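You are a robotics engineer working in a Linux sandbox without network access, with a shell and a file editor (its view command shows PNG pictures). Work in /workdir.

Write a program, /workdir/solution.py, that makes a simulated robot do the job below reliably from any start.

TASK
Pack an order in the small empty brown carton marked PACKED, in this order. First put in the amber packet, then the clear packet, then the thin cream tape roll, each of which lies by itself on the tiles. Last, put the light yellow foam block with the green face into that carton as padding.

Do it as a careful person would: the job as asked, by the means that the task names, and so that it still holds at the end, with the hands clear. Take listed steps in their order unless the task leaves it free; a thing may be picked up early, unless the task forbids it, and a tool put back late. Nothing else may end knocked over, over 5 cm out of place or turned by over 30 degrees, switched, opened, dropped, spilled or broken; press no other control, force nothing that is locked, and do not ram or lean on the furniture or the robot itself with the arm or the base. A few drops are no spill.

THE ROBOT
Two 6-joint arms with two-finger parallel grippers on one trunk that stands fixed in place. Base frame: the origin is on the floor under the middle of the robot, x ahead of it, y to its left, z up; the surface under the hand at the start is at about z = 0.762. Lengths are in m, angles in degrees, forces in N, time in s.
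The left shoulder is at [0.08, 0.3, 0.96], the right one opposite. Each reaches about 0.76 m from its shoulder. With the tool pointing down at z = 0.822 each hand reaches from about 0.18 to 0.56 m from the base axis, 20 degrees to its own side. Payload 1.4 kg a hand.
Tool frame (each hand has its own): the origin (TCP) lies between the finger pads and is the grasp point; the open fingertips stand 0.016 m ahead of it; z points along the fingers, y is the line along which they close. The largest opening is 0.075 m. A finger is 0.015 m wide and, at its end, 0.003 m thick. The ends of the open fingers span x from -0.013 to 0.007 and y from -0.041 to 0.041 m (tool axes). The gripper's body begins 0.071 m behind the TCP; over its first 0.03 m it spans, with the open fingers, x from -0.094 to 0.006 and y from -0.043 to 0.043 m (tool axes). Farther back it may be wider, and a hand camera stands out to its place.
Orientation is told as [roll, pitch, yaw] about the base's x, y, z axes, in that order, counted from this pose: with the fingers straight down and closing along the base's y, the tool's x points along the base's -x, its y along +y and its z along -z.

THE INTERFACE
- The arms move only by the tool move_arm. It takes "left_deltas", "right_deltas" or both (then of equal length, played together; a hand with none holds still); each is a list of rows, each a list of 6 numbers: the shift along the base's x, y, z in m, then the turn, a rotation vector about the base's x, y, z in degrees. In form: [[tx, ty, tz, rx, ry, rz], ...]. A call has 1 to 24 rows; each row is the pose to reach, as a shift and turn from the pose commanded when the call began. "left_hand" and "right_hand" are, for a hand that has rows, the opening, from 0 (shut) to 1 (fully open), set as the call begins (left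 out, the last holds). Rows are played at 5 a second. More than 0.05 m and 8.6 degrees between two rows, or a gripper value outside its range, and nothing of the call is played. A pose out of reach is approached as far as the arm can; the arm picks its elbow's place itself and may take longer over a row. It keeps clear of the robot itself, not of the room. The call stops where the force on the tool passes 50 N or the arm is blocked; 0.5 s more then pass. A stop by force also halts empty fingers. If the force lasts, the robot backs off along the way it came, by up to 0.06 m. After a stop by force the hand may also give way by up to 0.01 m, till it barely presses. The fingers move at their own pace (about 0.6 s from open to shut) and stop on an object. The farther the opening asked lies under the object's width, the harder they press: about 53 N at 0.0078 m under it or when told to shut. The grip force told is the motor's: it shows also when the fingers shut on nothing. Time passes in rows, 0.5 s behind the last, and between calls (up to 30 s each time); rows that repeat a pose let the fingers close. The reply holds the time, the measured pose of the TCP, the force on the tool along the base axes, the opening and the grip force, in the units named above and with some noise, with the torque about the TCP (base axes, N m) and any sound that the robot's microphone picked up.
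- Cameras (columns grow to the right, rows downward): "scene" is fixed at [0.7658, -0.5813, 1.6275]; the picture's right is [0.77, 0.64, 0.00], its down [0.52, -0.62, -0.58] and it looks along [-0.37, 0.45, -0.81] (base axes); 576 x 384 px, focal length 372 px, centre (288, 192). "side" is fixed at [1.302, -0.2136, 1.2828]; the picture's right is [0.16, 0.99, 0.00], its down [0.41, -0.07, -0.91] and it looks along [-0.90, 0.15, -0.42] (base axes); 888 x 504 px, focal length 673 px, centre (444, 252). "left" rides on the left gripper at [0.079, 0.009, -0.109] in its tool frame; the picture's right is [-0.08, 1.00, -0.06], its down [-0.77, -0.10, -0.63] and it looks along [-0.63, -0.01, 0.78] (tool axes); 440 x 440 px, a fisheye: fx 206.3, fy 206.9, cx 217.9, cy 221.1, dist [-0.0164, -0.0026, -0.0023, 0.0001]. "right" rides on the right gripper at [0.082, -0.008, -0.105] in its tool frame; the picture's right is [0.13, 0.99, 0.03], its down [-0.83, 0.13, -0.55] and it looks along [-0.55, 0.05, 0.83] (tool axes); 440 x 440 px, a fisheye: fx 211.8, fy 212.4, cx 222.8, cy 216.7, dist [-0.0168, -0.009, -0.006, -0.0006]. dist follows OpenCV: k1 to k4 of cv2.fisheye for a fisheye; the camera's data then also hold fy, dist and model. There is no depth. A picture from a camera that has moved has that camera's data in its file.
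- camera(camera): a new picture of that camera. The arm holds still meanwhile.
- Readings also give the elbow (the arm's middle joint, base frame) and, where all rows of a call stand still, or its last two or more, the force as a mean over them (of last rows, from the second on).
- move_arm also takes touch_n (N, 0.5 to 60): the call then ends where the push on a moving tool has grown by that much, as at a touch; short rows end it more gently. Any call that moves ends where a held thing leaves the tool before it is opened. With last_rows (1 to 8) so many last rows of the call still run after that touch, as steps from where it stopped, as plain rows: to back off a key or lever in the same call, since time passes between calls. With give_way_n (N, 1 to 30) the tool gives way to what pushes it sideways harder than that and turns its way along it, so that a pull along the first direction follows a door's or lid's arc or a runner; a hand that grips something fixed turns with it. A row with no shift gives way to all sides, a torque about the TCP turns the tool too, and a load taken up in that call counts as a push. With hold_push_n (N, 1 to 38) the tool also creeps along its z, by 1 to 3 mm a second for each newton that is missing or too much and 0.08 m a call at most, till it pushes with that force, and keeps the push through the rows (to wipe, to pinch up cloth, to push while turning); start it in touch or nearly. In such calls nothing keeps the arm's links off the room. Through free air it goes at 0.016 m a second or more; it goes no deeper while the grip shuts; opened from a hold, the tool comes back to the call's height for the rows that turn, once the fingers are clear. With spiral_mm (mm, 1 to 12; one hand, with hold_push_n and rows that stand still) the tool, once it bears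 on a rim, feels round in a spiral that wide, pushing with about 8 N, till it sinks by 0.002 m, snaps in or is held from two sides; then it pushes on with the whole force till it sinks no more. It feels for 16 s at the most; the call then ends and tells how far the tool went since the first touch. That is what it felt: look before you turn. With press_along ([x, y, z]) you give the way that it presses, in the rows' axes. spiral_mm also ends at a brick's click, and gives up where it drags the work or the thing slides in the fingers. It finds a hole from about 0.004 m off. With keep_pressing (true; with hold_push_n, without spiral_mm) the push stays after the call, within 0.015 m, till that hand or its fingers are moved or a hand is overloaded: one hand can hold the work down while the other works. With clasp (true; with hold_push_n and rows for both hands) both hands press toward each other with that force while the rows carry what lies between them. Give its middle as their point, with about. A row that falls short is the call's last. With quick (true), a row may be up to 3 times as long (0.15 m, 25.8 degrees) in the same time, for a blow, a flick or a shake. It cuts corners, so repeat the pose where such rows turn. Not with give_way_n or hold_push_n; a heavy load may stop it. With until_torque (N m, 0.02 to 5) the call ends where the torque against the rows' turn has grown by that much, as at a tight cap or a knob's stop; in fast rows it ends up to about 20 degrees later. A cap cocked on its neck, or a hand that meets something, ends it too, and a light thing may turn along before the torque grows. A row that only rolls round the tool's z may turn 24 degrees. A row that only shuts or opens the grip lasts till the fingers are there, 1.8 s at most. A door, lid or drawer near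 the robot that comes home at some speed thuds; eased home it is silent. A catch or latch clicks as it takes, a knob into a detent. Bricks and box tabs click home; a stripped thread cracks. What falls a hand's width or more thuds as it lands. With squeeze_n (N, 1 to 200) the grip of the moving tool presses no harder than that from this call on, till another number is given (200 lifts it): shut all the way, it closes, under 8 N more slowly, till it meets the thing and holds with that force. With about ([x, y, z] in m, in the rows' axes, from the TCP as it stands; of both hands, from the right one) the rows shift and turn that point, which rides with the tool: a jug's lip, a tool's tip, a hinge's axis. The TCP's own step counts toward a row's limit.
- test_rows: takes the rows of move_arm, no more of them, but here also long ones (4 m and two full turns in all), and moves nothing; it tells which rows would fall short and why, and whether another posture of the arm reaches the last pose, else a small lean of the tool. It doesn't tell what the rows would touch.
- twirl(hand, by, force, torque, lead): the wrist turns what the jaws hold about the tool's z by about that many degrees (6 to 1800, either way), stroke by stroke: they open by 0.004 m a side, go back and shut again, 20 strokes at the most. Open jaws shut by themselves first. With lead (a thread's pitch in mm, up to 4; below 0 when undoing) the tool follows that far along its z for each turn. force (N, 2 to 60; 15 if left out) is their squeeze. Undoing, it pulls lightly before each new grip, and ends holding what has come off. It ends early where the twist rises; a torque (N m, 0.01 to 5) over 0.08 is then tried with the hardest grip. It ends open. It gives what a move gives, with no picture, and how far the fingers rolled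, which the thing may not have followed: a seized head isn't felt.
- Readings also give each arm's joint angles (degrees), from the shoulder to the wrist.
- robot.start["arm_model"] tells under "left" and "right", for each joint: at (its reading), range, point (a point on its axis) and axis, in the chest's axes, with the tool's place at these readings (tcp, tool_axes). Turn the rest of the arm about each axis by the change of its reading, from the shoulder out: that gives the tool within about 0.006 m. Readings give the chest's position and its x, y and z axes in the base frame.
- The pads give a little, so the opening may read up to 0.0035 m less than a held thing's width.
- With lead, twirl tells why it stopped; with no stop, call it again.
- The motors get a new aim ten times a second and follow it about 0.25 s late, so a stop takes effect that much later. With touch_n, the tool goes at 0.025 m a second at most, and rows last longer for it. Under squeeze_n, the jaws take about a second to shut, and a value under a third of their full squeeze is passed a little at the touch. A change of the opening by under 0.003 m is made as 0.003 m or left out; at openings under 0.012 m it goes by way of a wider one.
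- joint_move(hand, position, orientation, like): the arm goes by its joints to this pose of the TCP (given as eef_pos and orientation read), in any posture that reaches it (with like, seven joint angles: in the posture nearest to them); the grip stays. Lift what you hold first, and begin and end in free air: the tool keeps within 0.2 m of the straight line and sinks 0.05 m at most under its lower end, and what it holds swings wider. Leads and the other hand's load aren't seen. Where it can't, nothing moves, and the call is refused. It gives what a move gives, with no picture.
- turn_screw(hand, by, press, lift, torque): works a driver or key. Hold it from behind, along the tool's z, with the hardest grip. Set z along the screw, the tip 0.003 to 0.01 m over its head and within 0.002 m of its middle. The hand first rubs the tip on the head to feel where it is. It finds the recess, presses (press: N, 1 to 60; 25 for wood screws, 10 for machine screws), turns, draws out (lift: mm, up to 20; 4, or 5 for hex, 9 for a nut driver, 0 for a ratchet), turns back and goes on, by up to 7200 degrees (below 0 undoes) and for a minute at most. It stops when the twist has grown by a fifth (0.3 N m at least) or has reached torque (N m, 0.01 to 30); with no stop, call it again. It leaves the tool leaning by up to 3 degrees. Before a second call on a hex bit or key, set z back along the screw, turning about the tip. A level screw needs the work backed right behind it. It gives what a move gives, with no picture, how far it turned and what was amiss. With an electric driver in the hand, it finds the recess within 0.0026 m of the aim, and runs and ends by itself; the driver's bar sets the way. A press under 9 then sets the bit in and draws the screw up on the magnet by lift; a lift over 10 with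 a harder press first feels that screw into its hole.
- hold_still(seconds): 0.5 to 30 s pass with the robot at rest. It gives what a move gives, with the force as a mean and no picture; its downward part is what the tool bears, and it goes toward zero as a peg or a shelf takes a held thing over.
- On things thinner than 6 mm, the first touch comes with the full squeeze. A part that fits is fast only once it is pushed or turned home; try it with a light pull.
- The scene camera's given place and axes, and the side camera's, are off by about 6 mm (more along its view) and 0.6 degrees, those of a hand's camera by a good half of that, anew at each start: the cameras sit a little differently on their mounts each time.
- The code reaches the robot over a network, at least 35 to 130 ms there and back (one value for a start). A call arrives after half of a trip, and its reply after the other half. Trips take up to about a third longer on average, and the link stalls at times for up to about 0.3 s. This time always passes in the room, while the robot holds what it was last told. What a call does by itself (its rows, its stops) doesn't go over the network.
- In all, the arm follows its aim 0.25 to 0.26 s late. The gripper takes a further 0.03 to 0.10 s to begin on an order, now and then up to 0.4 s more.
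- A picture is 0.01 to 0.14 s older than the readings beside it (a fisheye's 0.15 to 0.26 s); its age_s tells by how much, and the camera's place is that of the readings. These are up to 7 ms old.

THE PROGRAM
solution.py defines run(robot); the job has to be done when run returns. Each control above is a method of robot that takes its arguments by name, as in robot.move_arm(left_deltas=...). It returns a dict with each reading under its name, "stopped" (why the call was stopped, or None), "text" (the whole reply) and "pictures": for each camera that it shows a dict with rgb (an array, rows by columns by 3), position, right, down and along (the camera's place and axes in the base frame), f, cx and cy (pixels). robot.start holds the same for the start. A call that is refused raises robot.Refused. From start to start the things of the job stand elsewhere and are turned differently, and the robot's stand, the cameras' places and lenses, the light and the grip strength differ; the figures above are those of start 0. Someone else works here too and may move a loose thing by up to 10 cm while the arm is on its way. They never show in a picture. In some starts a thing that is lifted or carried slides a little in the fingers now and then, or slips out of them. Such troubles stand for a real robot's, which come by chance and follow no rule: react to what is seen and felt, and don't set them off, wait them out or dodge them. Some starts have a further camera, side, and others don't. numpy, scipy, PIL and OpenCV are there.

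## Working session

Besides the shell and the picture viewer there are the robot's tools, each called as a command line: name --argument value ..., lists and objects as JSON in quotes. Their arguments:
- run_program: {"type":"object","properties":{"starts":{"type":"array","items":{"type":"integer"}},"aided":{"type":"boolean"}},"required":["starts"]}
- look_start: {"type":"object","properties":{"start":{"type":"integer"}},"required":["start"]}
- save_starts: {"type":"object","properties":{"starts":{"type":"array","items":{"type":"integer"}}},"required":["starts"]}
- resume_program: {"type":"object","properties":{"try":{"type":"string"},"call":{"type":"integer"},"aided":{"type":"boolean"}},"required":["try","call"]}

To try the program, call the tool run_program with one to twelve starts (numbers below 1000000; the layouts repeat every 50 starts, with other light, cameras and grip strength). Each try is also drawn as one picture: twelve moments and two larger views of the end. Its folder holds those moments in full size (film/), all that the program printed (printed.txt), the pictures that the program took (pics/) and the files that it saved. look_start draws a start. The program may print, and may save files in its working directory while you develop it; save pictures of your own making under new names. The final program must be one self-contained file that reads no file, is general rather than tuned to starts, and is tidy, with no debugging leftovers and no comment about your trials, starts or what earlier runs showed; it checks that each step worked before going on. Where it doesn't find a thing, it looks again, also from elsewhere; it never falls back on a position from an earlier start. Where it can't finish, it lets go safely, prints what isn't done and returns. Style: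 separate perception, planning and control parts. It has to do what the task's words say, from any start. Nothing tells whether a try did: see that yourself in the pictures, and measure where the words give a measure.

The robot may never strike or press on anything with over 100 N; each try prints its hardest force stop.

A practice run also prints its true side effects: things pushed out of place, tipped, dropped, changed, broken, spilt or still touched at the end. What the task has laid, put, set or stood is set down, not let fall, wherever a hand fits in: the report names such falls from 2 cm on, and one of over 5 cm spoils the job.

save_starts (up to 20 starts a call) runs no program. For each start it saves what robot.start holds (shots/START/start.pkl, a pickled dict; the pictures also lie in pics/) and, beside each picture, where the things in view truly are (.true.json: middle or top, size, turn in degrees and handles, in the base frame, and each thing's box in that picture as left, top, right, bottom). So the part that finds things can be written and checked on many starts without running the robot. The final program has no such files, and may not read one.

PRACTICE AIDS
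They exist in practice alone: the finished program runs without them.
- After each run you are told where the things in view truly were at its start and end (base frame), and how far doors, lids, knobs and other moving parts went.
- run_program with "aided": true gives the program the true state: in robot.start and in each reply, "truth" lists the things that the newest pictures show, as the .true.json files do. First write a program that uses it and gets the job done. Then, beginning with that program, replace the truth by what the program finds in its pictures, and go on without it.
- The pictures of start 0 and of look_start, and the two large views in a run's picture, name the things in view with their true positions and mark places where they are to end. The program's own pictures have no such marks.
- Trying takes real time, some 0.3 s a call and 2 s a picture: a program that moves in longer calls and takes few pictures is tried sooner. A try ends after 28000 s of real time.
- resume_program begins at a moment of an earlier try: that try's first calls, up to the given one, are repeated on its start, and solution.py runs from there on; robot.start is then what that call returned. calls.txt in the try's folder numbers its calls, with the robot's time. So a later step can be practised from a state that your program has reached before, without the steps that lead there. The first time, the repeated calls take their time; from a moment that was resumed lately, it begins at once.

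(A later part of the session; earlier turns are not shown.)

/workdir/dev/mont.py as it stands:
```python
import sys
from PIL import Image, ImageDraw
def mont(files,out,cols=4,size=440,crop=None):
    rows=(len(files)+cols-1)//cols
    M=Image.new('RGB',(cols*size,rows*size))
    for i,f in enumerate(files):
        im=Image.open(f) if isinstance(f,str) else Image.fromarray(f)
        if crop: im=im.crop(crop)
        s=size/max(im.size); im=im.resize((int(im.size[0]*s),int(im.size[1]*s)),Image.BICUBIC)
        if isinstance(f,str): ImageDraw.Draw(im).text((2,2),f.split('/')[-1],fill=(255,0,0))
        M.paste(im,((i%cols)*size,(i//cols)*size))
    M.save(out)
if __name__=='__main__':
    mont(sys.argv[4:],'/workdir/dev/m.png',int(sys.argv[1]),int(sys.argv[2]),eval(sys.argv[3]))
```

```bash
cd /workdir && cat src/c_level.py src/d_carton.py src/e_things.py
```

```text
# ---- The tile joints as a spirit level and compass ----

def joint_points(view):
    """Pixels on thin dark lines over an even ground, and the direction across the line at each."""
    colour = blurred(view.colour, 1.2)
    grey = colour.mean(-1)
    dy, dx = np.gradient(grey)
    xx, xy, yy = (blurred(product, 3.0) for product in (dx * dx, dx * dy, dy * dy))
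    straight = np.hypot(xx - yy, 2 * xy) > 0.35 * (xx + yy)
    rows, columns = np.nonzero(shrunk(view.usable, 3) & straight & (grey < blurred(grey, 3.0)))
    angle = np.arctan2(2 * xy, xx - yy)[rows, columns] / 2
    pixels = np.stack([columns, rows], -1).astype(float)
    across = np.stack([np.cos(angle), np.sin(angle)], -1)
    before, here, after = (sample(grey, pixels + step * across) for step in (-1, 0, 1))
    one_side, other_side = (sample(colour, pixels + step * across) for step in (-5, 5))
    depth = np.minimum(one_side.mean(-1), other_side.mean(-1)) - here
    even = np.abs(one_side - other_side).max(-1) < 0.08 + 0.5 * depth
    ground = (one_side + other_side) / 2
    plain = (np.ptp(ground, axis=-1) < 0.25) & (ground.mean(-1) > -1.1)
    keep = (here < before) & (here < after) & (depth > 0.02) & even & plain
    offset = (before - after)[keep] / (2 * (before + after - 2 * here)[keep])
    return pixels[keep] + offset[:, None] * across[keep], across[keep]


def joint_lines(view):
    """The straight joints, each as the rays to its two ends and the number of its pixels."""
    pixels, across = joint_points(view)
    if len(pixels) < 40:
        return []
    rays = view.rays(pixels)
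    normals = unit(np.cross(rays, view.rays(pixels + across[:, ::-1] * (1, -1))))
    first, second = np.random.default_rng(0).integers(len(rays), size=(2, 100000))
    planes = unit(np.cross(rays[first], rays[second]))
    agreement = np.minimum(*(np.abs(np.sum(planes * normals[end], -1)) for end in (first, second)))
    planes = planes[(agreement > 0.995) & (np.linalg.norm(pixels[first] - pixels[second], axis=-1) > 20)][:1500]
    pixel = 1 / view.focal.mean()

    def members(plane):
        return (np.abs(plane @ rays.T) < 1.3 * pixel) & (np.abs(plane @ normals.T) > 0.97)

    votes = members(planes)
    free = np.ones(len(rays), bool)
    lines = []
    for _ in range(min(24, len(planes))):
        on_line = votes[votes[:, free].sum(1).argmax()] & free
        if on_line.sum() < 25:
            break
        for _ in range(3):
            normal, along, _ = np.linalg.eigh(rays[on_line].T @ rays[on_line])[1].T
            on_line |= members(normal) & free
        free &= ~on_line
        reach = 1.7 * np.std(rays[on_line] @ along) * along
        lines.append((unit(rays[on_line].mean(0) + np.array([-reach, reach])), on_line.sum()))
    return lines


def tile_heading(views):
    """The heading of the tile grid, to within a quarter turn, that most of these views' joints have."""
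    headings = np.arange(-45, 45, 0.2)
    support = -1e-6 * np.abs(headings)
    for view in views:
        for ends, count in joint_lines(view):
            support += count * np.exp(-wrap(bearing(np.cross(*ends)) - headings, 90) ** 2 / 4)
    return headings[support.argmax()]


# ---- What an arm's readings are off by ----

class Calibration:
    """Finds a wrist's skew from the tile joints, its camera's seat from the fingertips, and that camera's white."""

    SKEW_SPREAD = np.array([4.0, 1.5, 4.0])
    SKEW_TO_OFFSETS = np.array([[0, 0, -0.5, 1.5, 0, 0], [0, 0, 0, 0, 1, 0], [0, 0, 0, 0, 0, 1]])
    MOUNT_SPREAD = 0.0035
    ENOUGH_VIEWS = 6

    def __init__(self, hand, home, grid_heading):
        self.as_read = self.linkage = AS_READ[hand]
        self.home = self.as_read.angles(home.place, home.axes)
        self.directions = turn_about(2, grid_heading).T
        self.lines = []
        self.mount_shifts = box_corners(*[np.arange(-0.009, 0.0091, 0.00075)] * 3)
        self.finger_contrasts = []
        self.mount_shift = np.zeros(3)
        self.whites = []

    def learn(self, view):
        """Take in a view from well above the table, placed as the motors read it."""
        if len(self.whites) == self.ENOUGH_VIEWS:
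            return
        self.whites.append(view.white)
        angles = self.as_read.angles(view.tool.place, view.tool.axes)
        self.lines += [(angles, ends @ view.tool.axes, count) for ends, count in joint_lines(view)]
        if self.lines:
            offsets = self._fit_skew() @ self.SKEW_TO_OFFSETS
            drift = self.as_read.poses(self.home + offsets)[0] - self.as_read.poses(self.home)[0]
            self.linkage = Linkage(self.as_read.foot - drift, offsets)
        if view.opening > MAX_OPENING - 0.002 and len(self.finger_contrasts) < 4:
            self.finger_contrasts.append(self._finger_contrast(view))
            unlikely = np.sum((self.mount_shifts / self.MOUNT_SPREAD) ** 2, -1)
            self.mount_shift = self.mount_shifts[np.argmax(np.mean(self.finger_contrasts, 0) - 0.003 * unlikely)]

    def correct(self, view):
        view.correct(self.true_pose(view.tool), self.mount_shift, np.median(self.whites, axis=0))

    def true_pose(self, reading):
        return Pose(*self.linkage.poses(self.as_read.angles(reading.place, reading.axes)))

    def readings(self, places, axes):
        """What the motors read at these true poses."""
        return self.as_read.poses(self.linkage.angles(places, axes))

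    def _fit_skew(self):
        """The wrist's pitch, side and roll errors at which most lines run along the room's axes."""
        angles, ends, counts = map(np.array, zip(*self.lines))
        noise = np.hypot(0.017 / np.sqrt(counts), 0.003)

        def cost(skews, tolerance):
            axes = self.as_read.poses((angles + (skews @ self.SKEW_TO_OFFSETS)[:, None]).reshape(-1, 6))[1]
            directions = self.directions @ axes.reshape(len(skews), -1, 3, 3)
            planes = unit(np.cross(ends.mean(1)[:, None], directions))
            misses = (np.abs(np.sum(planes * ends[:, :1], -1)).min(-1) / noise) ** 2
            return np.sum(misses / (1 + misses / tolerance ** 2), -1) + np.sum((skews / self.SKEW_SPREAD) ** 2, -1)

        skews = box_corners(np.arange(-12, 13, 1.5), np.arange(-6, 7, 1.5), np.arange(-12, 13, 1.5))
        best = skews[cost(skews, 3.5).argmin()]
        for step in (0.6, 0.15):
            skews = best + step * box_corners(*[range(-3, 4)] * 3)
            best = skews[cost(skews, 2.0).argmin()]
        return best

    def _finger_contrast(self, view):
        """For each mount shift, how much darker the picture is inside the fingertips' outline than outside."""
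        shares = np.linspace(0.0, 1.0, 8)[:, None]
        tip, back, pad = np.array([[0.003, 0.0015, FINGERTIP], [0.005, 0.0125, -0.014], [-0.014, 0.0, -0.002]])
        edges = np.concatenate([tip + shares * (back - tip), tip + shares * (pad - tip)])
        outward = np.repeat([[0.0005, 0.0015, 0.0], [0.0, -0.0015, 0.0]], len(shares), axis=0)
        edges, outward = np.vstack([edges + outward / 2, [tip] * 4]), np.vstack([outward, [[0.002, 0, 0]] * 4])
        grey, contrast = view.colour.mean(-1), []
        for side in (-1, 1):
            outer, inner = ((edges + way * outward + (0, view.opening / 2, 0)) * (1, side, 1) for way in (1, -1))
            outer, inner = (sample(grey, view.pixels(view.tool.to_base(points - self.mount_shifts[:, None])))
                            for points in (outer, inner))
            contrast.append(np.clip(outer - inner, -0.2, 0.8).mean(-1))
        return np.mean(contrast, 0)


# ---- Blocks, found by their outline in a map of their colour ----

def ramp(value, low, high):
    return np.clip((value - low) / (high - low), 0, 1)


def brownness(view):
    red, green, blue = np.moveaxis(blurred(view.colour, 0.8), -1, 0)
    return ramp(red - blue, 0.12, 0.45) * ramp(red - green, 0.02, 0.10)


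def block_edges(count):
    """Points on the edges of a unit block that stands on the origin, and the two faces' normals at each."""
    points, faces = [], []
    for axis, first, second in itertools.product(range(3), (-1, 1), (-1, 1)):
        along, one, other = np.roll(np.eye(3), -axis, axis=0)
        for share in (np.arange(count) + 0.5) / count - 0.5:
            points.append(0.95 * share * along + (first * one + second * other + UP) / 2)
            faces.append([first * one, second * other])
    return np.array(points), np.array(faces)


def outline_points(view, block, count):
    """Points on the block's outline as this view has it, and the way out of the outline at each."""
    points, faces = block_edges(count)
    points, faces = block.pose.to_base(points * block.size), faces @ block.pose.axes.T
    sight = view.pose.place - points
    facing = np.einsum("nfk,nk->nf", faces, sight) > 0
    outward = np.cross(np.cross(faces[:, 0], faces[:, 1]), unit(sight))
    outward *= np.sign(np.sum(outward * faces.sum(1), -1, keepdims=True))
    on_outline = (facing[:, 0] != facing[:, 1]) & (np.linalg.norm(outward, axis=-1) > 0.5)
    return points[on_outline], unit(outward[on_outline])


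def outline_contrast(view, shade, block, shifts, margin):
    """For each shift of the block, how much of its outline in sight has the shade inside and not outside."""
    points, outward = outline_points(view, block, 4)
    enough = len(points) * (0.4 if block.name == CARTON and view.tool else 0.7)
    inner, outer = (view.pixels(points + way * margin * outward + shifts[:, None]) for way in (-1, 1))
    seen = sample(view.usable, inner) * sample(view.usable, outer)
    return np.sum(seen * (sample(shade, inner) - sample(shade, outer)), -1) / np.maximum(seen.sum(-1), enough)


def search_block(shaded_views, block, places, margin):
    """The block at that one of the places, and at that yaw, where its outline shows best."""
    best = replace(block, score=-1.0)
    cells = np.floor(places[:, :2] / 0.12)
    for cell, yaw in itertools.product(np.unique(cells, axis=0), np.arange(0.0, 180, 7.5)):
        near = places[(cells == cell).all(-1)]
        trial = replace(block, place=near.mean(0), yaw=yaw)
        scores = np.mean([outline_contrast(view, shade, trial, near - trial.place, margin)
                          for view, shade in shaded_views], 0)
        if scores.max() > best.score:
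            best = replace(trial, place=near[scores.argmax()], score=scores.max())
    return best


def match_edges(view, shade, points, outward, reach):
    """Which outline points have the shade fall off near them, and the normals of those planes of sight."""
    pixels = view.pixels(points)
    across = (view.pixels(points + 0.001 * outward) - pixels) / 0.001
    scale = np.linalg.norm(across, axis=-1, keepdims=True) + 1e-6
    shifts = np.linspace(-1, 1, 41) * (reach + 2 / scale)
    line = pixels[:, None] + shifts[..., None] * across[:, None]
    inner, outer = (line + step * (across / scale)[:, None] for step in (-1.5, 1.5))
    clear = (sample(view.usable, inner) > 0.9) & (sample(view.usable, outer) > 0.9)
    fall = (sample(shade, inner) - sample(shade, outer)) * clear
    peak = np.take_along_axis(shifts, fall.argmax(-1)[:, None], -1)
    weights = np.maximum(fall - 0.5 * fall.max(-1, keepdims=True), 0) * (np.abs(shifts - peak) * scale < 3)
    found = (fall.max(-1) > 0.35) & (clear.mean(-1) > 0.75)
    shift = np.sum(weights * shifts, -1, keepdims=True)[found] / weights[found].sum(-1, keepdims=True)
    sight = unit(points[found] + (shift - 0.7 / scale[found]) * outward[found] - view.pose.place)
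    return found, unit(outward[found] - sight * np.sum(sight * outward[found], -1, keepdims=True))


def fit_block(shaded_views, block, reach, height_spread, size_spread=0.0):
    """The block moved, turned and resized till its outline lies on the shade's edges."""
    spread = np.array([reach, reach, height_spread, 10.0, size_spread, size_spread, size_spread])

    def changed(change):
        change = change * spread
        return replace(block, place=block.place + change[:3], yaw=block.yaw + change[3],
                       size=tuple(block.size * (1 + change[4:])))

    def misses(change, matches, tolerance):
        trial = changed(change)
        gaps = np.concatenate([np.sum((trial.pose.to_base(points * trial.size) - eye) * normals, -1)
                               for eye, points, normals in matches])
        return np.concatenate([gaps / np.sqrt(1 + (gaps / tolerance) ** 2) / 0.003, change])

    change = np.zeros(len(spread))
    for step in np.geomspace(reach, 0.004, 4):
        trial, matches = changed(change), []
        for view, shade in shaded_views:
            points, outward = outline_points(view, trial, 10)
            found, normals = match_edges(view, shade, points, outward, step)
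            matches.append((view.pose.place, trial.pose.to_local(points[found]) / trial.size, normals))
        change = optimize.least_squares(misses, change, args=(matches, step), max_nfev=10).x
    block = changed(change)
    margin = 0.04 * min(block.size[:2]) + 0.002
    score = np.mean([outline_contrast(view, shade, block, np.zeros((1, 3)), margin) for view, shade in shaded_views])
    return replace(block, score=score)


def find_carton(views, table, size):
    """The carton, sought over the whole of the table within reach."""
    shaded_views = [(view, brownness(view)) for view in views]
    places = box_corners(np.arange(0.25, 0.85, 0.015), np.arange(-0.55, 0.55, 0.015), [table])
    middles = places + UP * size[2] / 2
    brown = np.mean([sample(blurred(shade, 4), view.pixels(middles)) for view, shade in shaded_views], 0)
    carton = Thing(CARTON, places[0], 0.0, size)
    carton = search_block(shaded_views, carton, places[brown >= 0.45 * brown.max()], 0.018)
    return fit_block(shaded_views, carton, 0.025, 0.002)


class Contents:
    """What a view shows in the carton, on a grid that rides with the carton."""

    CELL = 0.003

    def __init__(self, view, carton):
        xs, ys = (np.arange(-side / 2, side / 2, self.CELL) for side in CARTON_SIZE[:2])
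        points = carton.pose.to_base(box_corners(xs, ys, [0.02])).reshape(len(xs), len(ys), 3)
        pixels = view.pixels(points)
        self.seen = (sample(view.usable, pixels) > 0.9) & (carton.outside(view.on_level(pixels, carton.top)) < -0.012)
        red, green, blue = np.moveaxis(sample(blurred(view.colour, 1.2), pixels), -1, 0)
        self.shades = np.float32(np.stack([green, 1.5 * (red - blue)], -1))

    def added(self, before):
        """The area that looks like nothing that was at or near its spot before."""
        low, high = cv2.erode(before.shades, disc(1)), cv2.dilate(before.shades, disc(1))
        changed = (np.maximum(low - self.shades, self.shades - high).max(-1) > 0.1) & self.seen & before.seen
        return grown(shrunk(changed, 1), 1).sum() * self.CELL ** 2


# ---- The things on the table, found in a view from above ----

LEAST_SCORE = {AMBER: 0.5, CLEAR: 0.5, ROLL: 0.3, FOAM: 0.6, CARTON: 0.65}
AMBER_TINT = 0.22


class TopView:
    """A view's colours on a level square, less the colour of the bare ground around each spot."""

    CELL = 0.002

    def __init__(self, view, middle, half_side, hiding):
        steps = np.arange(-half_side, half_side, self.CELL)
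        self.points = middle + np.stack([*np.meshgrid(steps, steps), np.zeros((len(steps),) * 2)], -1)
        pixels = view.pixels(self.points)
        hidden = view.silhouette([thing.hull(0.004) for thing in hiding])
        sight = view.pose.place - self.points
        sharp = sight[..., 2] / np.sum(sight ** 2, -1) * view.focal.mean() > 1 / 0.0055
        self.seen = (sample(view.usable & ~hidden, pixels) > 0.9) & sharp
        colour = sample(view.colour, pixels)
        self.pale = self.seen & (colour.mean(-1) > -0.75) & (np.ptp(colour, axis=-1) < 0.22)
        self.colour = (colour - self._ground(colour)) * self.seen[..., None]
        red, green, blue = np.moveaxis(self.colour, -1, 0)
        self.yellow, self.green, self.grey = green - blue, green - red, self.colour.mean(-1)

    def _ground(self, colour):
        weights = self.pale.astype(np.float32)
        for sigma, tolerance in ((0.06, 0.06), (0.04, 0.04), (0.025, 0.04)):
            ground = wide_blur(colour * weights[..., None], sigma / self.CELL)
            ground /= wide_blur(weights, sigma / self.CELL)[..., None] + 1e-4
            tint = np.ptp(blurred((colour - ground) * self.seen[..., None], 2), axis=-1)
            weights = self.pale * np.exp(-(tint / tolerance) ** 2)
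        return ground

    def round_mean(self, image, inner, outer):
        """The mean over what is seen of a ring with these radii around each spot."""
        steps = np.arange(-round(outer / self.CELL), round(outer / self.CELL) + 1) * self.CELL
        radius = np.hypot(*np.meshgrid(steps, steps))
        kernel = ((radius >= inner) & (radius <= outer)).astype(np.float32)
        total, seen = (cv2.filter2D(np.float32(part), -1, kernel / kernel.sum(), borderType=cv2.BORDER_CONSTANT)
                       for part in (image * self.seen, self.seen))
        return total / np.maximum(seen, 0.5)

    def peaks(self, score, least):
        """The cells where the score has a peak above this value, best first."""
        cells = np.argwhere((score > least) & (score == ndimage.maximum_filter(score, 25)))
        return [tuple(cell) for cell in cells[np.argsort(-score[tuple(cells.T)])][:12]]

    def solid(self, mask, area):
        """The largest solid piece of the mask within the area."""
        solid = ndimage.binary_fill_holes(shrunk(grown(mask & self.seen & area, 2), 2))
        labels, count = ndimage.label(grown(shrunk(solid, 3), 3))
        return labels == 1 + np.argmax(np.bincount(labels.ravel(), minlength=count + 2)[1:])

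    def rectangle(self, patch):
        """Yaw, length and width of the least rectangle round a patch."""
        _, sides, angle = cv2.minAreaRect(cv2.findNonZero(patch.astype(np.uint8)))
        return angle + 90.0 * (sides[1] > sides[0]), max(sides) * self.CELL, min(sides) * self.CELL

    def wholeness(self, patch):
        """How much of a patch's border is in sight."""
        return self.seen[grown(patch, 3) & ~patch].mean()

    def at(self, image, points):
        return sample(image, (points - self.points[0, 0])[..., :2] / self.CELL)


def wide_blur(image, sigma):
    small = cv2.resize(np.float32(image), None, fx=0.25, fy=0.25, interpolation=cv2.INTER_AREA)
    return cv2.resize(blurred(small, sigma / 4), image.shape[1::-1])


def within(value, low, high, slack):
    """One from low to high, falling to zero over the slack on either side."""
    return ramp(min(value - low, high - value), -slack, 0)


def mottle(grey):
    """How much the brightness varies around each spot even in the direction where it varies least."""
    dy, dx = np.gradient(blurred(grey, 0.7))
    xx, xy, yy = (blurred(product, 2) for product in (dx * dx, dx * dy, dy * dy))
    return np.sqrt(np.maximum(xx + yy - np.hypot(xx - yy, 2 * xy), 0) / 2)


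def packet_of(top, patch, z):
    """The packet that a patch would be, scored by its size, colour, mottle and bare surroundings."""
    core, border = shrunk(patch, 2) & shrunk(top.seen, 4), grown(patch, 9) & ~grown(patch, 3) & top.seen
    if min(core.sum(), border.sum()) < 100:
        return None
    yaw, length, width = top.rectangle(patch)
    yellow, red = np.percentile(top.yellow[patch], 75), -np.median(top.green[patch])
    name = AMBER if yellow + red > AMBER_TINT else CLEAR
    spots = mottle(top.grey)
    score = np.prod([within(length, 0.084, 0.125, 0.022), within(width, 0.030, 0.082, 0.016),
                     within(yellow, 0.065, 0.45, 0.035),
                     within(red / max(yellow, 0.01), -0.1, 0.7 if name == AMBER else 0.5, 0.5),
                     ramp(np.median(spots[core]) / (np.median(spots[border]) + 1e-4), 1.5, 4.0),
                     within(np.percentile(top.grey[core], 20) - np.median(top.grey[border]), -1.3, -0.2, 0.2),
                     ramp((top.pale & (top.yellow < yellow / 3))[border].mean(), 0.4, 0.75),
                     top.wholeness(patch)])
    return Thing(name, np.append(top.points[patch].mean(0)[:2], z), yaw, SIZE[name], score)


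def find_packets(view, middle, half_side, hiding):
    """Packets, flat or crumpled, are tinted and mottled patches; the amber one is tinted far more."""
    top = TopView(view, middle + 0.008 * UP, half_side, hiding)
    yellow = blurred(top.yellow, 1.2)
    tinted = ramp(yellow, 0.015, 0.06) + ramp(yellow, 0.11, 0.22)
    found = []
    for cell in top.peaks(top.round_mean(tinted, 0, 0.034) - top.round_mean(tinted, 0.052, 0.07), 0.2):
        near = level_distance(top.points, top.points[cell])
        patch = top.solid(yellow > 0.3 * np.percentile(yellow[near < 0.04], 90), near < 0.07)
        found.append(packet_of(top, patch, middle[2]))
    return [packet for packet in found if packet]


def find_rolls(view, middle, half_side, hiding):
    """The roll is a cream ring of its size with paler ground inside and outside."""
    radius, height = (SIZE[ROLL][0] - ROLL_WALL) / 2, SIZE[ROLL][2]
    top = TopView(view, middle + height / 2 * UP, half_side, hiding)
    cream = ramp(top.yellow, 0.03, 0.15)
    beside = np.maximum(top.round_mean(cream, 0, radius - 0.014), top.round_mean(cream, radius + 0.014, radius + 0.022))
    ways, radii = heading(np.arange(0.0, 360, 10)), radius + np.arange(-0.018, 0.0181, 0.002)
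    found = []
    for cell in top.peaks(top.round_mean(cream, radius - 0.004, radius + 0.004) - beside, 0.3):
        place = top.points[cell]
        spokes = place + ways[:, None] * radii[:, None]
        profile, seen = top.at(cream, spokes), top.at(top.seen, spokes).min(-1) > 0.9
        crisp = seen & (profile[:, 6:-6].max(-1) - profile[:, [0, -1]].max(-1) > 0.4)
        if crisp.sum() < max(10, 0.6 * seen.sum()):
            continue
        misses = profile[crisp] @ radii / profile[crisp].sum(-1) - radius
        shift = np.linalg.lstsq(ways[crisp, :2], misses, rcond=None)[0]
        found.append(Thing(ROLL, np.append(place[:2] + shift, middle[2]), 0.0, SIZE[ROLL], crisp.mean()))
    return found


def foaminess(view):
    """The foam's green face and yellow body."""
    red, green, blue = np.moveaxis(blurred(view.colour, 0.8), -1, 0)
    face = ramp(2 * green - red - blue, 0.1, 0.4)
    body = ramp(green - blue, 0.12, 0.4) * ramp((green - blue) - 1.5 * (red - green), 0.0, 0.1)
    return np.maximum(face, body)


def find_foams(view, middle, half_side, hiding):
    """The foam is a green and yellow block of its size, lying on any of its faces."""
    length, width, height = SIZE[FOAM]
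    top = TopView(view, middle + height / 2 * UP, half_side, hiding)
    view = view.without([thing.hull(0.002) for thing in hiding])
    shaded_views = [(view, foaminess(view))]
    foamy = sample(shaded_views[0][1], view.pixels(top.points))
    on_tiles = top.round_mean(top.pale, 0.075, 0.095) > 0.4 * top.round_mean(top.seen, 0.075, 0.095)
    found = []
    for cell in top.peaks((top.round_mean(foamy, 0, 0.045) - top.round_mean(foamy, 0.075, 0.095)) * on_tiles, 0.25):
        near = np.arange(-0.024, 0.025, 0.006)
        places = top.points[cell] + box_corners(near, near, [-height / 2])
        fits = []
        for size in ((length, width, height), (length, height, width), (width, height, length)):
            rough = search_block(shaded_views, Thing(FOAM, middle, 0.0, size), places, 0.007)
            fits.append(fit_block(shaded_views, rough, 0.008, 0.004))
        found.append(max(fits, key=lambda fit: fit.score + 0.1 * (fit.size[2] == height)))
    return found


def find_things(view, middle, half_side, carton):
    """The best sighting of each thing that this view shows on the table around the middle."""
    hiding, best = [carton], {}
    for finder in (find_rolls, find_foams, find_packets):
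        for thing in sorted(finder(view, middle, half_side, hiding), key=lambda thing: -thing.score):
            if thing.score > LEAST_SCORE[thing.name] and thing.name not in best:
                best[thing.name] = thing
                hiding.append(thing)
    return best
```

```bash
cd /workdir && cat src/m_plan.py; cat dev/lib.py; cat dev/o.sh dev/t_show.py
```

```text
# ======================================================================================
# Planning
# ======================================================================================

# ---- Room for the hand ----

BASE_PLATE = Thing("base plate", np.array([0.04, 0.0, 0.80]), 0.0, (0.24, 0.88, 0.07))


def edge_samples(corners, spacing=0.012):
    """Points along the twelve edges of a block."""
    edges = [(i, i | bit) for i in range(8) for bit in (1, 2, 4) if not i & bit]
    points = [np.linspace(corners[i], corners[j], 2 + int(np.linalg.norm(corners[j] - corners[i]) / spacing))
              for i, j in edges]
    return np.unique(np.concatenate(points).round(4), axis=0)


def hand_points(opening):
    """Points on the gripper, the camera with its stalk, and the wrist, in the tool frame."""
    camera = box_corners((0.070, 0.106), (-0.022, 0.022), (-0.100, -0.135))
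    wrist = box_corners((-0.084, -0.004), (-0.040, 0.040), (-0.205, -0.275))
    stalk = np.linspace([-0.01, 0, -0.12], [0.07, 0, -0.115], 8)
    return np.concatenate([edge_samples(block) for block in gripper_blocks(opening) + [camera, wrist]] + [stalk])


def carried(points, places, axes):
    """Points of the tool frame in the base frame, for each of several tool poses."""
    return places[:, None] + points @ axes.transpose(0, 2, 1)


def room(points, things):
    """For each set of points, its least distance from the things."""
    return np.min([thing.distance(points).min(-1) for thing in things] + [np.ones(len(points))], 0)


def shortfall(value, wanted):
    """Zero where the value is as large as wanted, growing to one where it is zero."""
    return (np.maximum(wanted - value, 0) / wanted) ** 2


@dataclass(frozen=True, eq=False)
class Load:
    """A held thing in the tool frame, and the opening that lets it go."""
    name: str
    pose: Pose
    size: tuple
    release: float

    def points(self):
        if self.name == ROLL:
            rim = heading(np.arange(0.0, 360, 15)) * self.size[0] / 2
            return self.pose.to_base(np.concatenate([rim, rim + UP * self.size[2]]))
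        return edge_samples(self.hull(0.0))

    def hull(self, margin):
        return self.pose.to_base(Thing(self.name, np.zeros(3), 0.0, self.size).hull(margin))

    def middle(self):
        return self.pose.to_base(UP * self.size[2] / 2)

    def put_down(self, tool, z):
        """The thing as it would lie at height z, let go at this tool pose."""
        place = np.append(tool.to_base(self.middle())[:2], z)
        return Thing(self.name, place, bearing(tool.axes @ self.pose.axes[:, 0]), self.size)


def load_of(thing, grip):
    """How the thing sits in the hand once the fingers have shut on it at this pose."""
    place, axes = grip.to_local(thing.place), grip.axes.T @ thing.pose.axes
    place[1] = np.sign(place[1]) * (thing.size[0] - ROLL_WALL) / 2 if thing.name == ROLL else 0.0
    release = {ROLL: 0.030, FOAM: MAX_OPENING}.get(thing.name, 0.045)
    return Load(thing.name, Pose(place, axes), thing.size, release)


# ---- Paths, each as the TCP's places and the tool's axes ----

def straight_path(start, goal, step=0.03):
    change = turn_vector(goal.axes @ start.axes.T)
    count = 1 + int(max(np.linalg.norm(goal.place - start.place) / step, np.linalg.norm(change) / 6))
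    share = np.linspace(0, 1, count + 1)[1:, None]
    return start.place + share * (goal.place - start.place), turn(share * change) @ start.axes


def raised(arm, pose, z):
    """The pose lifted to height z, leaning outward or drawn in as far as the arm then needs."""
    if pose.place[2] >= z:
        return pose
    azimuth = arm.azimuth(pose.place)
    lean, draw = np.array(list(itertools.product(np.arange(0.0, 46, 3), np.arange(0, 0.1, 0.01)))).T
    places = np.append(pose.place[:2], z) - draw[:, None] * heading(azimuth)
    axes = turn(lean[:, None] * heading(azimuth - 90)) @ pose.axes
    best = np.argmin(lean + 1000 * draw + 30 * np.maximum(1 - arm.spare(places, axes), 0))
    return Pose(places[best], axes[best])


def swing_path(arm, start, goal):
    """The path on which all joints turn evenly."""
    first, last = (arm.angles(pose.place, pose.axes) for pose in (start, goal))
    for count in itertools.count(1):
        places, axes = arm.poses(np.linspace(first, last, count + 1))
        turns = turn_vector(axes[1:] @ axes[:-1].transpose(0, 2, 1))
        if np.linalg.norm(np.diff(places, axis=0), axis=1).max() < 0.03 and np.linalg.norm(turns, axis=1).max() < 7.5:
            return places[1:], axes[1:]


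def travel_path(arm, start, goal, points, things, table):
    """Up, across and down: the lowest such path on which the points keep clear of things and table."""
    options = []
    for height in (0.10, 0.13, 0.16, 0.19, 0.22, 0.26):
        first, last = raised(arm, start, table + height), raised(arm, goal, table + height)
        legs = [straight_path(start, first, 0.02), swing_path(arm, first, last), straight_path(last, goal, 0.02)]
        across = carried(points, *legs[1])
        gap = min(room(across, things).min(), across[..., 2].min() - table - 0.035)
        options.append((min(gap, 0.035) - 0.01 * height, tuple(np.concatenate(part) for part in zip(*legs))))
    return max(options, key=lambda option: option[0])[1]


# ---- Poses to look from ----

def rest_pose(arm):
    """High up and turned outward, out of the other hand's way."""
    azimuth = 28.0 * np.sign(arm.foot[1])
    return Pose(arm.foot + 0.28 * heading(azimuth) + 0.06 * UP, tool_axes(azimuth, 15.0, 0.0, 0.0))


def lookout_pose(arm, target, height=0.24):
    """A pose at this height over the target, from which the hand's camera sees it past the fingers."""
    azimuth, distance = arm.azimuth(target), level_distance(target, arm.foot)
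    reach = np.clip(distance - 0.06, 0.27, 0.50)
    lean = np.clip(np.degrees(np.arctan2(distance - reach + 0.11, height + 0.07)) - 12, 10, 40)
    place = np.append((arm.foot + reach * heading(azimuth))[:2], target[2] + height)
    return Pose(place, tool_axes(azimuth, lean, 0.0, 0.0))


# ---- Grips ----

HOVER = 0.06
GRIP_DEPTH = 0.04


@dataclass(frozen=True, eq=False)
class Grip:
    pose: Pose
    opening: float
    cost: float


def grip_spots(thing):
    """Where and at which yaw the fingers could take the thing, how poor each way is, and the opening."""
    if thing.name == ROLL:
        yaw, side = np.array(list(itertools.product(np.arange(0.0, 360, 10), (-1, 1)))).T
        places = thing.place + side[:, None] * heading(yaw + 90) * ((thing.size[0] - ROLL_WALL) / 2 - 0.003)
        return places, yaw, np.zeros(len(yaw)), 0.036
    skews = (0, -10, 10, -20, 20, -30, 30) if thing.name in PACKETS else (0,)
    flip, skew, along = box_corners((0.0, 180.0), skews, (0, -0.008, 0.008, -0.016, 0.016, -0.024, 0.024)).T
    places = thing.place + along[:, None] * heading(thing.yaw)
    return places, thing.yaw + flip + skew, (skew / 20) ** 2 + (along / 0.014) ** 2, MAX_OPENING


def unlikeness(places, axes, pose):
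    """How far tool poses are from this one: one for every 4 cm or 40 degrees."""
    return level_distance(places, pose.place) / 0.04 + np.linalg.norm(turn_vector(axes @ pose.axes.T), axis=-1) / 40


def plan_grips(arm, thing, carton, neighbours, failed, like=None):
    """The grips that this arm can make on the thing, best first: unlike the failed ones, and near like."""
    places, yaw, cost, opening = grip_spots(thing)
    spot, pitch, roll = box_corners(range(len(yaw)), np.arange(-15.0, 31, 7.5), (0, -4, 4, -8, 8, -13, 13, -20, 20)).T
    spot = spot.astype(int)
    axes = tool_axes(yaw[spot], pitch, roll, 0.0)
    points = hand_points(opening)
    over_foot = max(thing.size[2] - GRIP_DEPTH, 0.0) - (axes[:, 2] @ points.T).min(-1)
    middle = thing.size[2] / 2
    places = places[spot] + UP * middle + axes[:, :, 2] * ((over_foot - middle) / axes[:, 2, 2])[:, None]
    spare = np.minimum(arm.spare(places, axes), arm.spare(places + HOVER * UP, axes) + 2)
    cost = cost[spot] + (pitch / 20) ** 2 + (roll / 5) ** 2 + shortfall(spare, 12)
    cost += sum(3 * shortfall(unlikeness(places, axes, pose), 1.5) for pose in failed)
    if like is not None:
        cost += unlikeness(places, axes, like)
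    best = np.argsort(np.where(spare > 0, cost, np.inf))[:min(np.sum(spare > 0), 1200)]
    places, axes, cost = places[best], axes[best], cost[best]
    if not len(best):
        return []
    hull = carried(points, places, axes)
    to_carton, to_others = room(hull, [carton, BASE_PLATE]), room(hull[:, points[:, 2] > -0.06], neighbours)
    cost = cost + 12 * shortfall(to_carton, 0.025) + 4 * shortfall(to_others, 0.012)
    return [Grip(Pose(places[i], axes[i]), opening, cost[i]) for i in np.argsort(cost) if to_carton[i] > 0.005]


# ---- Set-downs ----

@dataclass(frozen=True, eq=False)
class SetDown:
    """The hand comes from entry to pose, where the thing should meet what it is to lie on at height rest.

    If it doesn't, the hand has room to sink farther by leeway.
    """
    entry: Pose
    pose: Pose
    rest: float
    leeway: float
    cost: float


def ground_height(points, floor, things):
    """Height of what lies under the points."""
    return np.max([np.where(thing.beside(points) < 0.003, thing.top, floor) for thing in things]
                  + [np.full(points.shape[:-1], floor)], 0)


def plan_entry(arm, pose, points, carton, z):
    """The pose, with all points above height z, from which the hand best comes straight to this pose."""
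    sideways = heading(arm.azimuth(pose.place) - 90)
    best = None, -1.0
    for lean, slant in itertools.product((0.0, 8.0, 16.0), (0.0, 0.5, 1.0)):
        axes = turn(lean * sideways) @ pose.axes
        rise = max(z - pose.place[2] - (points @ axes[2]).min(), 0.04)
        entry = Pose(pose.place + rise * ((1 - slant) * UP + slant * axes[:, 2] / axes[2, 2]), axes)
        path = straight_path(pose, entry, 0.015)
        gap = min(room(carried(points, *path), [carton]).min(), 0.03)
        if arm.spare(*path).min() > -2 and gap > best[1] + 0.002:
            best = entry, gap
    return best


def plan_set_down(arm, load, spots, spot_costs, carton, things, clear_height):
    """The best way for this arm to set its load down on one of the spots, or None."""
    leans = box_corners(np.arange(0.0, 50, 6), (0, -12, 12, -24, 24), np.arange(-112.0, 113, 14))
    spot, which = (index.ravel() for index in np.indices((len(spots), len(leans))))
    axes = tool_axes(arm.azimuth(spots)[spot], *leans[which].T)
    gripper, held = hand_points(load.release), load.points()
    firm = held if load.name not in PACKETS else load.middle() + (held - load.middle()) * (0.5, 0.3, 1)
    bearers = np.concatenate([gripper[gripper[:, 2] > -0.052][::2], gripper[gripper[:, 2] > 0.015], firm])
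    places = spots[spot] - axes @ load.middle()
    places[:, 2] = spots[spot, 2] - (axes[:, 2] @ bearers.T).min(-1)
    tilt = np.degrees(np.arccos(np.clip(axes[:, 2] @ load.pose.axes[:, 2], -1, 1)))
    spare = arm.spare(places, axes)
    cost = spot_costs[spot] + (tilt / (35 if load.name in PACKETS else 20)) ** 2 + shortfall(spare, 8) / 2
    keep = np.flatnonzero(spare > 0)
    keep = keep[room(carried(gripper[::12], places[keep], axes[keep]), [carton]) > 0.006]
    keep = keep[np.argsort(cost[keep])]

    options = []
    for batch in np.array_split(keep, 1 + len(keep) // 500):
        if not len(batch) or (len(options) >= 30 and options[29][0] < cost[batch[0]]):
            break
        place, turned, floor = places[batch], axes[batch], spots[0, 2]
        under = carried(bearers, place, turned)
        ground = ground_height(under, floor, things)
        place[:, 2] += (ground - under[..., 2]).max(-1)
        rest = ground[:, -len(firm):].mean(-1)
        drop = place[:, 2] + turned[:, 2] @ load.middle() - load.size[2] / 2 - rest
        gap = np.minimum(room(carried(gripper, place, turned), [carton]),
                         room(carried(held, place, turned), [carton]) + 0.004)
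        total = cost[batch] + 12 * shortfall(gap, 0.028) + (drop / 0.015) ** 2 + (ground.max(-1) - floor) / 0.02
        options += [(total[i], Pose(place[i], turned[i]), rest[i], gap[i]) for i in np.flatnonzero(gap > 0.006)]
        options = sorted(options, key=lambda option: option[0])[:60]

    plans = []
    for total, pose, rest, gap in options:
        if plans and total > min(plan.cost for plan in plans):
            break
        entry, entry_gap = plan_entry(arm, pose, np.concatenate([gripper, firm]), carton, clear_height)
        if entry_gap > 0.005:
            depths = np.arange(0.002, 0.021, 0.002)
            roomy = room(pose.to_base(gripper) - depths[:, None, None] * UP, [carton]) > 0.018
            total += 12 * max(shortfall(entry_gap, 0.028) - shortfall(gap, 0.028), 0)
            plans.append(SetDown(entry, pose, rest, depths[roomy].max(initial=0.0), total))
    return min(plans, key=lambda plan: plan.cost, default=None)


def plan_packing(arm, load, carton, packed, drop=0.0):
    """The best way for this arm to set its load down in the carton, or to let it go that far above; or None."""
    along, across = (np.linspace(0.045 - side / 2, side / 2 - 0.045, count) for side, count in zip(carton.size, (13, 9)))
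    spots = carton.pose.to_base(box_corners(along, across, [CARTON_WALL + drop]))
    return plan_set_down(arm, load, spots, np.zeros(len(spots)), carton, packed, carton.top + 0.035)


def plan_hand_over(arm, other_arm, load, carton, things, ground):
    """The best way to set the load down, somewhere among the ground points, for the other arm to take."""
    low, high = ground.min(0), ground.max(0)
    spots = box_corners(np.arange(low[0], high[0], 0.02), np.arange(low[1], high[1], 0.02), [carton.place[2]])
    outline = cv2.convexHull(np.float32(1000 * ground[:, :2]))
    spots = spots[[cv2.pointPolygonTest(outline, tuple(1000 * spot[:2]), True) > 15 for spot in spots]]
    reach = np.maximum(level_distance(spots, arm.foot), level_distance(spots, other_arm.foot))
    costs = (30 * shortfall(room(spots[:, None], things), 0.075) + 20 * shortfall(carton.outside(spots), 0.13)
             + (np.maximum(reach - 0.50, 0) / 0.06) ** 2)
    best = np.argsort(costs)[:25]
    if not len(best):
        return None
    return plan_set_down(arm, load, spots[best], costs[best], carton, things, spots[0, 2] + HOVER)


# ---- Which arm takes a thing, and how ----

HAND_OVER_COST = 4.0


def cost_of(plan):
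    return plan.cost if plan else np.inf


def hand_over_cost(arms, thing, carton, packed):
    """The cost of packing a held thing by way of the table, from where either arm can take it upright."""
    places, yaws, _, _ = grip_spots(thing)
    load = load_of(thing, Pose(places[0] + FINGERTIP * UP, tool_axes(yaws[0], 0.0, 0.0, 0.0)))
    nearest = min(arms, key=lambda arm: level_distance(arm.foot, carton.place))
    return HAND_OVER_COST + min(cost_of(plan_packing(nearest, load, carton, packed)), 20.0)


def plan_transfer(arm, thing, carton, neighbours, failed, packed, detour):
    """The grip that makes taking and packing the thing cheapest, with that whole cost; or None.

    Packing costs the detour at most.
    """
    options, seats = [], []
    for grip in plan_grips(arm, thing, carton, neighbours, failed):
        if len(seats) == 6 or any(option.cost <= grip.cost for option in options):
            break
        load = load_of(thing, grip.pose)
        seat = (round(load.pose.axes[0, 2] * 8), np.sign(load.pose.place[1]))
        if seat not in seats:
            seats.append(seat)
            options.append(replace(grip, cost=grip.cost + min(cost_of(plan_packing(arm, load, carton, packed)), detour)))
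    return min(options, key=cost_of, default=None)


import glob,sys,os,pickle,json,time
for _f in sorted(glob.glob('/workdir/src/[a-y]_*.py')):
    exec(compile(open(_f).read(),_f,'exec'))
from summ import truth
from mont import mont
np.set_printoptions(precision=1,suppress=True,linewidth=200)
def toolpose(o,h): return Pose(np.array(o[h+'_eef_pos']),Rotation.from_euler('xyz',o[h+'_orientation'],degrees=True).as_matrix()@TOOL_DOWN)
def startviews(s):
    d=pickle.load(open(f'/workdir/shots/{s}/start.pkl','rb'))
    return {c:View(p,toolpose(d,c) if c in HANDS else None) for c,p in d['pictures'].items()}
def shots(): return sorted(int(x) for x in os.listdir('/workdir/shots'))
def tyaw(t):
    if 'yaw' in t: return t['yaw']
    c=np.array(t['corners']); a=c[1]-c[0]+c[2]-c[3]; b=c[2]-c[1]+c[3]-c[0]
    if np.hypot(*b[:2])>np.hypot(*a[:2]): a=b
    return np.degrees(np.arctan2(a[1],a[0]))
TN={AMBER:'amber tab packet',CLEAR:'clear tab packet',ROLL:'spare tape roll',FOAM:'sponge'}
def poly(im,v,P,col,k=1,closed=True):
    P=np.asarray(P); Q=np.roll(P,-1,0)
    if not closed: P,Q=P[:-1],Q[:-1]
    P=np.concatenate([np.linspace(a,b,8) for a,b in zip(P,Q)])
    cv2.polylines(im,[(np.clip((v.pixels(P)+.5)*k-.5,-3000,3000)*16).astype(np.int32)],False,col,1,cv2.LINE_AA,4)
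def drawtruth(v,T,k=1,im=None,col=(255,0,0)):
    im=cv2.resize(v.rgb,None,fx=k,fy=k,interpolation=cv2.INTER_CUBIC) if im is None else im
    z0=T['dispatch carton']['foot_top_z'][0]
    for n,sz,z in [('dispatch carton',CARTON_SIZE,.1),('dispatch carton',CARTON_SIZE,0),('sponge',SIZE[FOAM],.032),(TN[AMBER],SIZE[AMBER],.005),(TN[CLEAR],SIZE[AMBER],.005),(TN[ROLL],None,.014)]:
        if n not in T: continue
        t=T[n]; P=Pose(np.r_[t['centre'][:2],z0+z],turn_about(2,tyaw(t)))
        L=heading(np.arange(0,360,15.))*.0465 if sz is None else np.array([[1,1,0],[1,-1,0],[-1,-1,0],[-1,1,0]])*sz/2
        poly(im,v,P.to_base(L),col,k)
    return im
def truethings(T):
    c=T['dispatch carton']; z0=c['foot_top_z'][0]
    o={CARTON:Thing(CARTON,np.r_[c['centre'][:2],z0],c['yaw'],CARTON_SIZE)}
    for n in ORDER:
        if TN[n] in T: t=T[TN[n]]; o[n]=Thing(n,np.r_[t['centre'][:2],z0],tyaw(t),SIZE[n])
    return o
def logviews(r):
    L=pickle.load(open(r+'/log.pkl','rb')); T={}
    for i,(name,k,o) in enumerate(L):
        if 'left_eef_pos' in o: last=o
        for t in o.get('truth') or []: T[t['name']]=t
        for h,p in o['pictures'].items():
            yield i,h,(View(p,toolpose(last,h),last[h+'_grip_width']) if h in HANDS else View(p)),dict(T)
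def runviews(r,nlearn=4):
    V=list(logviews(r)); yaw=tile_heading([v for i,h,v,T in V if i==0 and h not in HANDS])
    for hand in HANDS:
        HV=[v for i,h,v,T in V if h==hand]; C=Calibration(hand,HV[0].tool,yaw)
        for v in ([HV[0]]+[v for v in HV if v.tool.place[2]>.95])[:nlearn]: C.learn(v)
        for v in HV: C.correct(v)
    return V
def grid(tiles,cols,out='/workdir/dev/m.png'):
    H=max(t.shape[0] for t in tiles); W=max(t.shape[1] for t in tiles); M=np.zeros((H*-(-len(tiles)//cols),W*cols,3),np.uint8)
    for i,t in enumerate(tiles): M[i//cols*H:i//cols*H+t.shape[0],i%cols*W:i%cols*W+t.shape[1]]=t if t.ndim==3 else t[...,None]
    cv2.imwrite(out,M[...,::-1])
def label(im,s,at=(2,12),col=(255,0,0)):
    im=np.ascontiguousarray(im); cv2.putText(im,s,tuple(int(a) for a in at),0,.42,col,1,cv2.LINE_AA); return im
def _pack(v):
    d=dict(v.__dict__); d.pop('colour'); d['pose']=(v.pose.place,v.pose.axes); d['tool']=v.tool and (v.tool.place,v.tool.axes); d['usable']=np.packbits(v.usable); return d
def _unpack(d):
    v=View.__new__(View); v.__dict__.update(d); v.pose=Pose(*d['pose']); v.tool=d['tool'] and Pose(*d['tool'])
    v.usable=np.unpackbits(d['usable'])[:v.rgb.shape[0]*v.rgb.shape[1]].reshape(v.rgb.shape[:2])>0; v.colour=v._against(v.white); return v
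def dataset(src):
    """(label, View, truth things, tag)"""
    os.makedirs('/workdir/dev/cache',exist_ok=True); f=f'/workdir/dev/cache/{src}.pkl'
    if not os.path.exists(f):
        if isinstance(src,int):
            V=startviews(src); y=tile_heading([V[c] for c in V if c not in HANDS])
            for h in HANDS:
                C=Calibration(h,V[h].tool,y); C.learn(V[h]); C.correct(V[h])
            D=[(f'{src}{c[:2]}',_pack(V[c]),truth(src),'') for c in V]
        else:
            L=pickle.load(open(f'/workdir/runs/{src}/log.pkl','rb'))
            D=[(f'{src[1:3]}/{src[9:]}{h[:2]}{i}',_pack(v),T,L[i][1].get('tag') or ' '.join(s for s in L[i][1].get('stack',[]))) for i,h,v,T in runviews('/workdir/runs/'+src) if i]
        pickle.dump(D,open(f,'wb'))
    for n,d,T,tag in pickle.load(open(f,'rb')): yield n,_unpack(d),T,tag
def lying(T,name):
    """the thing if it lies on the table outside the carton"""
    W=truethings(T)
    if name in W and T[TN[name]]['centre'][2]-W[CARTON].place[2]<.022 and W[CARTON].outside(W[name].place)>0: return W[name]
#!/bin/sh
# brief log
for d in "$@"; do echo "#### $d"; grep -v -e 'lower above' -e '\] snap' -e 'carton fit' -e '\] survey' -e 'look_for' -e '\] aim' -e 'is in the carton' -e '\] direct' $d/out.txt | cut -c1-200; done
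import sys; sys.path.insert(0,'/workdir/dev')
from lib import *
r=sys.argv[1]; ids=[int(a) for a in sys.argv[2].split(',')]; cols=int(sys.argv[3]) if len(sys.argv)>3 else 4
L=pickle.load(open(r+'/log.pkl','rb'))
tiles=[]
for i in ids:
    for c,p in L[i][2]['pictures'].items(): tiles.append(label(p['rgb'].copy(),f"{i} {c} {L[i][1].get('tag','')}"))
grid(tiles,cols)
```

```bash
cd /workdir && dev/o.sh runs/008_start0 runs/008_start1 runs/008_start4 runs/008_start5 runs/008_start6 | grep -e '####' -e added -e placed -e set_down -e gripped -e PRINT -e ===== | cut -c1-140
```

```text
#### runs/008_start0
[8 16] ===== amber packet
[27 49] gripped 0.0046
[32 63] set_down cost 1.8 lean 17 gap 111 leeway 20
[38 70] placed [ 2.5 -3.1  3.2] width 0.0046
[62 110] gripped 0.0074
[67 119] set_down cost 1.2 lean 24 gap 23 leeway 6
[72 126] placed [ 5.5  2.2 -6.1] width 0.0051
[80 137] added 38.3
[80 137] ===== clear packet
[98 170] gripped 0.0023
[104 181] set_down cost 1.2 lean 32 gap 23 leeway 4
[110 188] placed [ 1.8  0.4 -3.2] width 0.0021
[118 198] added 59.3
[118 198] ===== tape roll
[135 228] gripped 0.0108
[140 237] set_down cost 3.0 lean 27 gap 28 leeway 20
[146 245] placed [ 1.6  0.2 -2.3] width 0.0101
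[154 255] added 66.4
[154 255] ===== foam block
[173 283] gripped 0.0564
[178 292] set_down cost 5.9 lean 27 gap 29 leeway 16
[184 300] placed [  1.6   0.6 -16.2] width 0.0531
[192 310] added 186.1
#### runs/008_start1
[8 18] ===== amber packet
[26 49] gripped 0.0039
[31 61] set_down cost 2.8 lean 30 gap 19 leeway 6
[35 67] placed [ 1.9 -0.5 -5.9] width 0.0039
[44 79] added 40.7
[44 79] ===== clear packet
[48 93] PRINT Trying again: the clear packet isn't where it was.
[67 127] gripped 0.0042
[73 140] set_down cost 1.8 lean 32 gap 20 leeway 4
[78 147] placed [ 4.1  2.4 -7.6] width 0.0039
[87 158] added 62.7
[87 158] ===== tape roll
[104 190] gripped 0.0107
[109 199] set_down cost 4.4 lean 32 gap 24 leeway 20
[117 208] placed [  4.5   3.8 -20.9] width 0.0117
[126 220] added 107.2
[126 220] ===== foam block
[146 252] gripped 0.0541
[151 260] set_down cost 3.1 lean 30 gap 19 leeway 2
[155 266] placed [ 2.9 -1.3 -3.6] width 0.0512
[164 278] added 174.5
#### runs/008_start4
[8 17] ===== amber packet
[26 49] gripped 0.0048
[31 59] set_down cost 1.4 lean 30 gap 28 leeway 20
[38 67] placed [ 4.4 -3.6 -9. ] width 0.0048
[47 79] added 34.6
[47 79] ===== clear packet
[64 112] gripped 0.006
[70 124] set_down cost 1.7 lean 30 gap 29 leeway 16
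[78 134] placed [  2.7  -3.3 -13.2] width 0.006
[87 146] added 42.9
[87 146] ===== tape roll
[91 164] PRINT Trying again: the tape roll isn't where it was.
[108 191] gripped 0.0096
[113 199] set_down cost 1.2 lean 13 gap 25 leeway 18
[121 209] placed [ 3.1  1.9 -8.6] width 0.0096
[129 219] added 85.5
[129 219] ===== foam block
[147 246] gripped 0.0542
[152 258] set_down cost 2.4 lean 12 gap 22 leeway 4
[157 265] placed [ 2.1 -0.2  7. ] width 0.0514
[165 275] added 115.7
#### runs/008_start5
[8 18] ===== amber packet
[26 50] gripped 0.0066
[29 55] set_down cost 3.3 lean 12 gap 54 leeway 20
[35 62] placed [ 1.3 -0.3  1.2] width 0.0053
[44 80] PRINT Trying again: the amber packet isn't where it was.
[48 87] added 0.0
[65 118] gripped 0.0048
[71 134] set_down cost 5.3 lean 42 gap 14 leeway 0
[75 140] placed [ 1.  -0.5 -4.7] width 0.0048
[84 153] added 35.8
[84 153] ===== clear packet
[102 189] gripped 0.0053
[107 200] set_down cost 0.9 lean 17 gap 27 leeway 20
[115 209] placed [ 3.4  0.8 -9.4] width 0.0049
[123 219] added 24.8
[123 219] ===== tape roll
[139 248] gripped 0.0077
[144 258] set_down cost 2.0 lean 18 gap 29 leeway 20
[151 267] placed [ 1.3  0.1 -7.3] width 0.0077
[159 277] added 65.1
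[159 277] ===== foam block
[190 329] gripped 0.0576
[195 339] set_down cost 2.9 lean 12 gap 23 leeway 20
[201 347] placed [1.  2.8 0.9] width 0.0517
[209 358] added 91.6
#### runs/008_start6
[8 18] ===== amber packet
[27 51] gripped 0.0053
[30 55] set_down cost 1.5 lean 12 gap 65 leeway 20
[36 62] placed [1.7 0.7 7.9] width 0.0053
[61 99] gripped 0.0044
[66 108] set_down cost 1.2 lean 27 gap 22 leeway 10
[71 114] placed [ 3.7  1.7 -9.5] width 0.0044
[79 124] added 42.3
[79 124] ===== clear packet
[98 160] gripped 0.0049
[104 170] set_down cost 1.3 lean 24 gap 31 leeway 16
[112 180] placed [  3.4   1.3 -13.7] width 0.0044
[120 190] added 38.2
[120 190] ===== tape roll
[137 218] gripped 0.0092
[144 231] set_down cost 2.8 lean 24 gap 25 leeway 16
[149 238] placed [-1.2  0.  -2.9] width 0.0077
[157 248] added 104.9
[157 248] ===== foam block
[175 274] gripped 0.0525
[180 283] set_down cost 4.0 lean 24 gap 27 leeway 20
[185 290] placed [  1.4   0.9 -18.4] width 0.0525
[193 300] added 134.0
```

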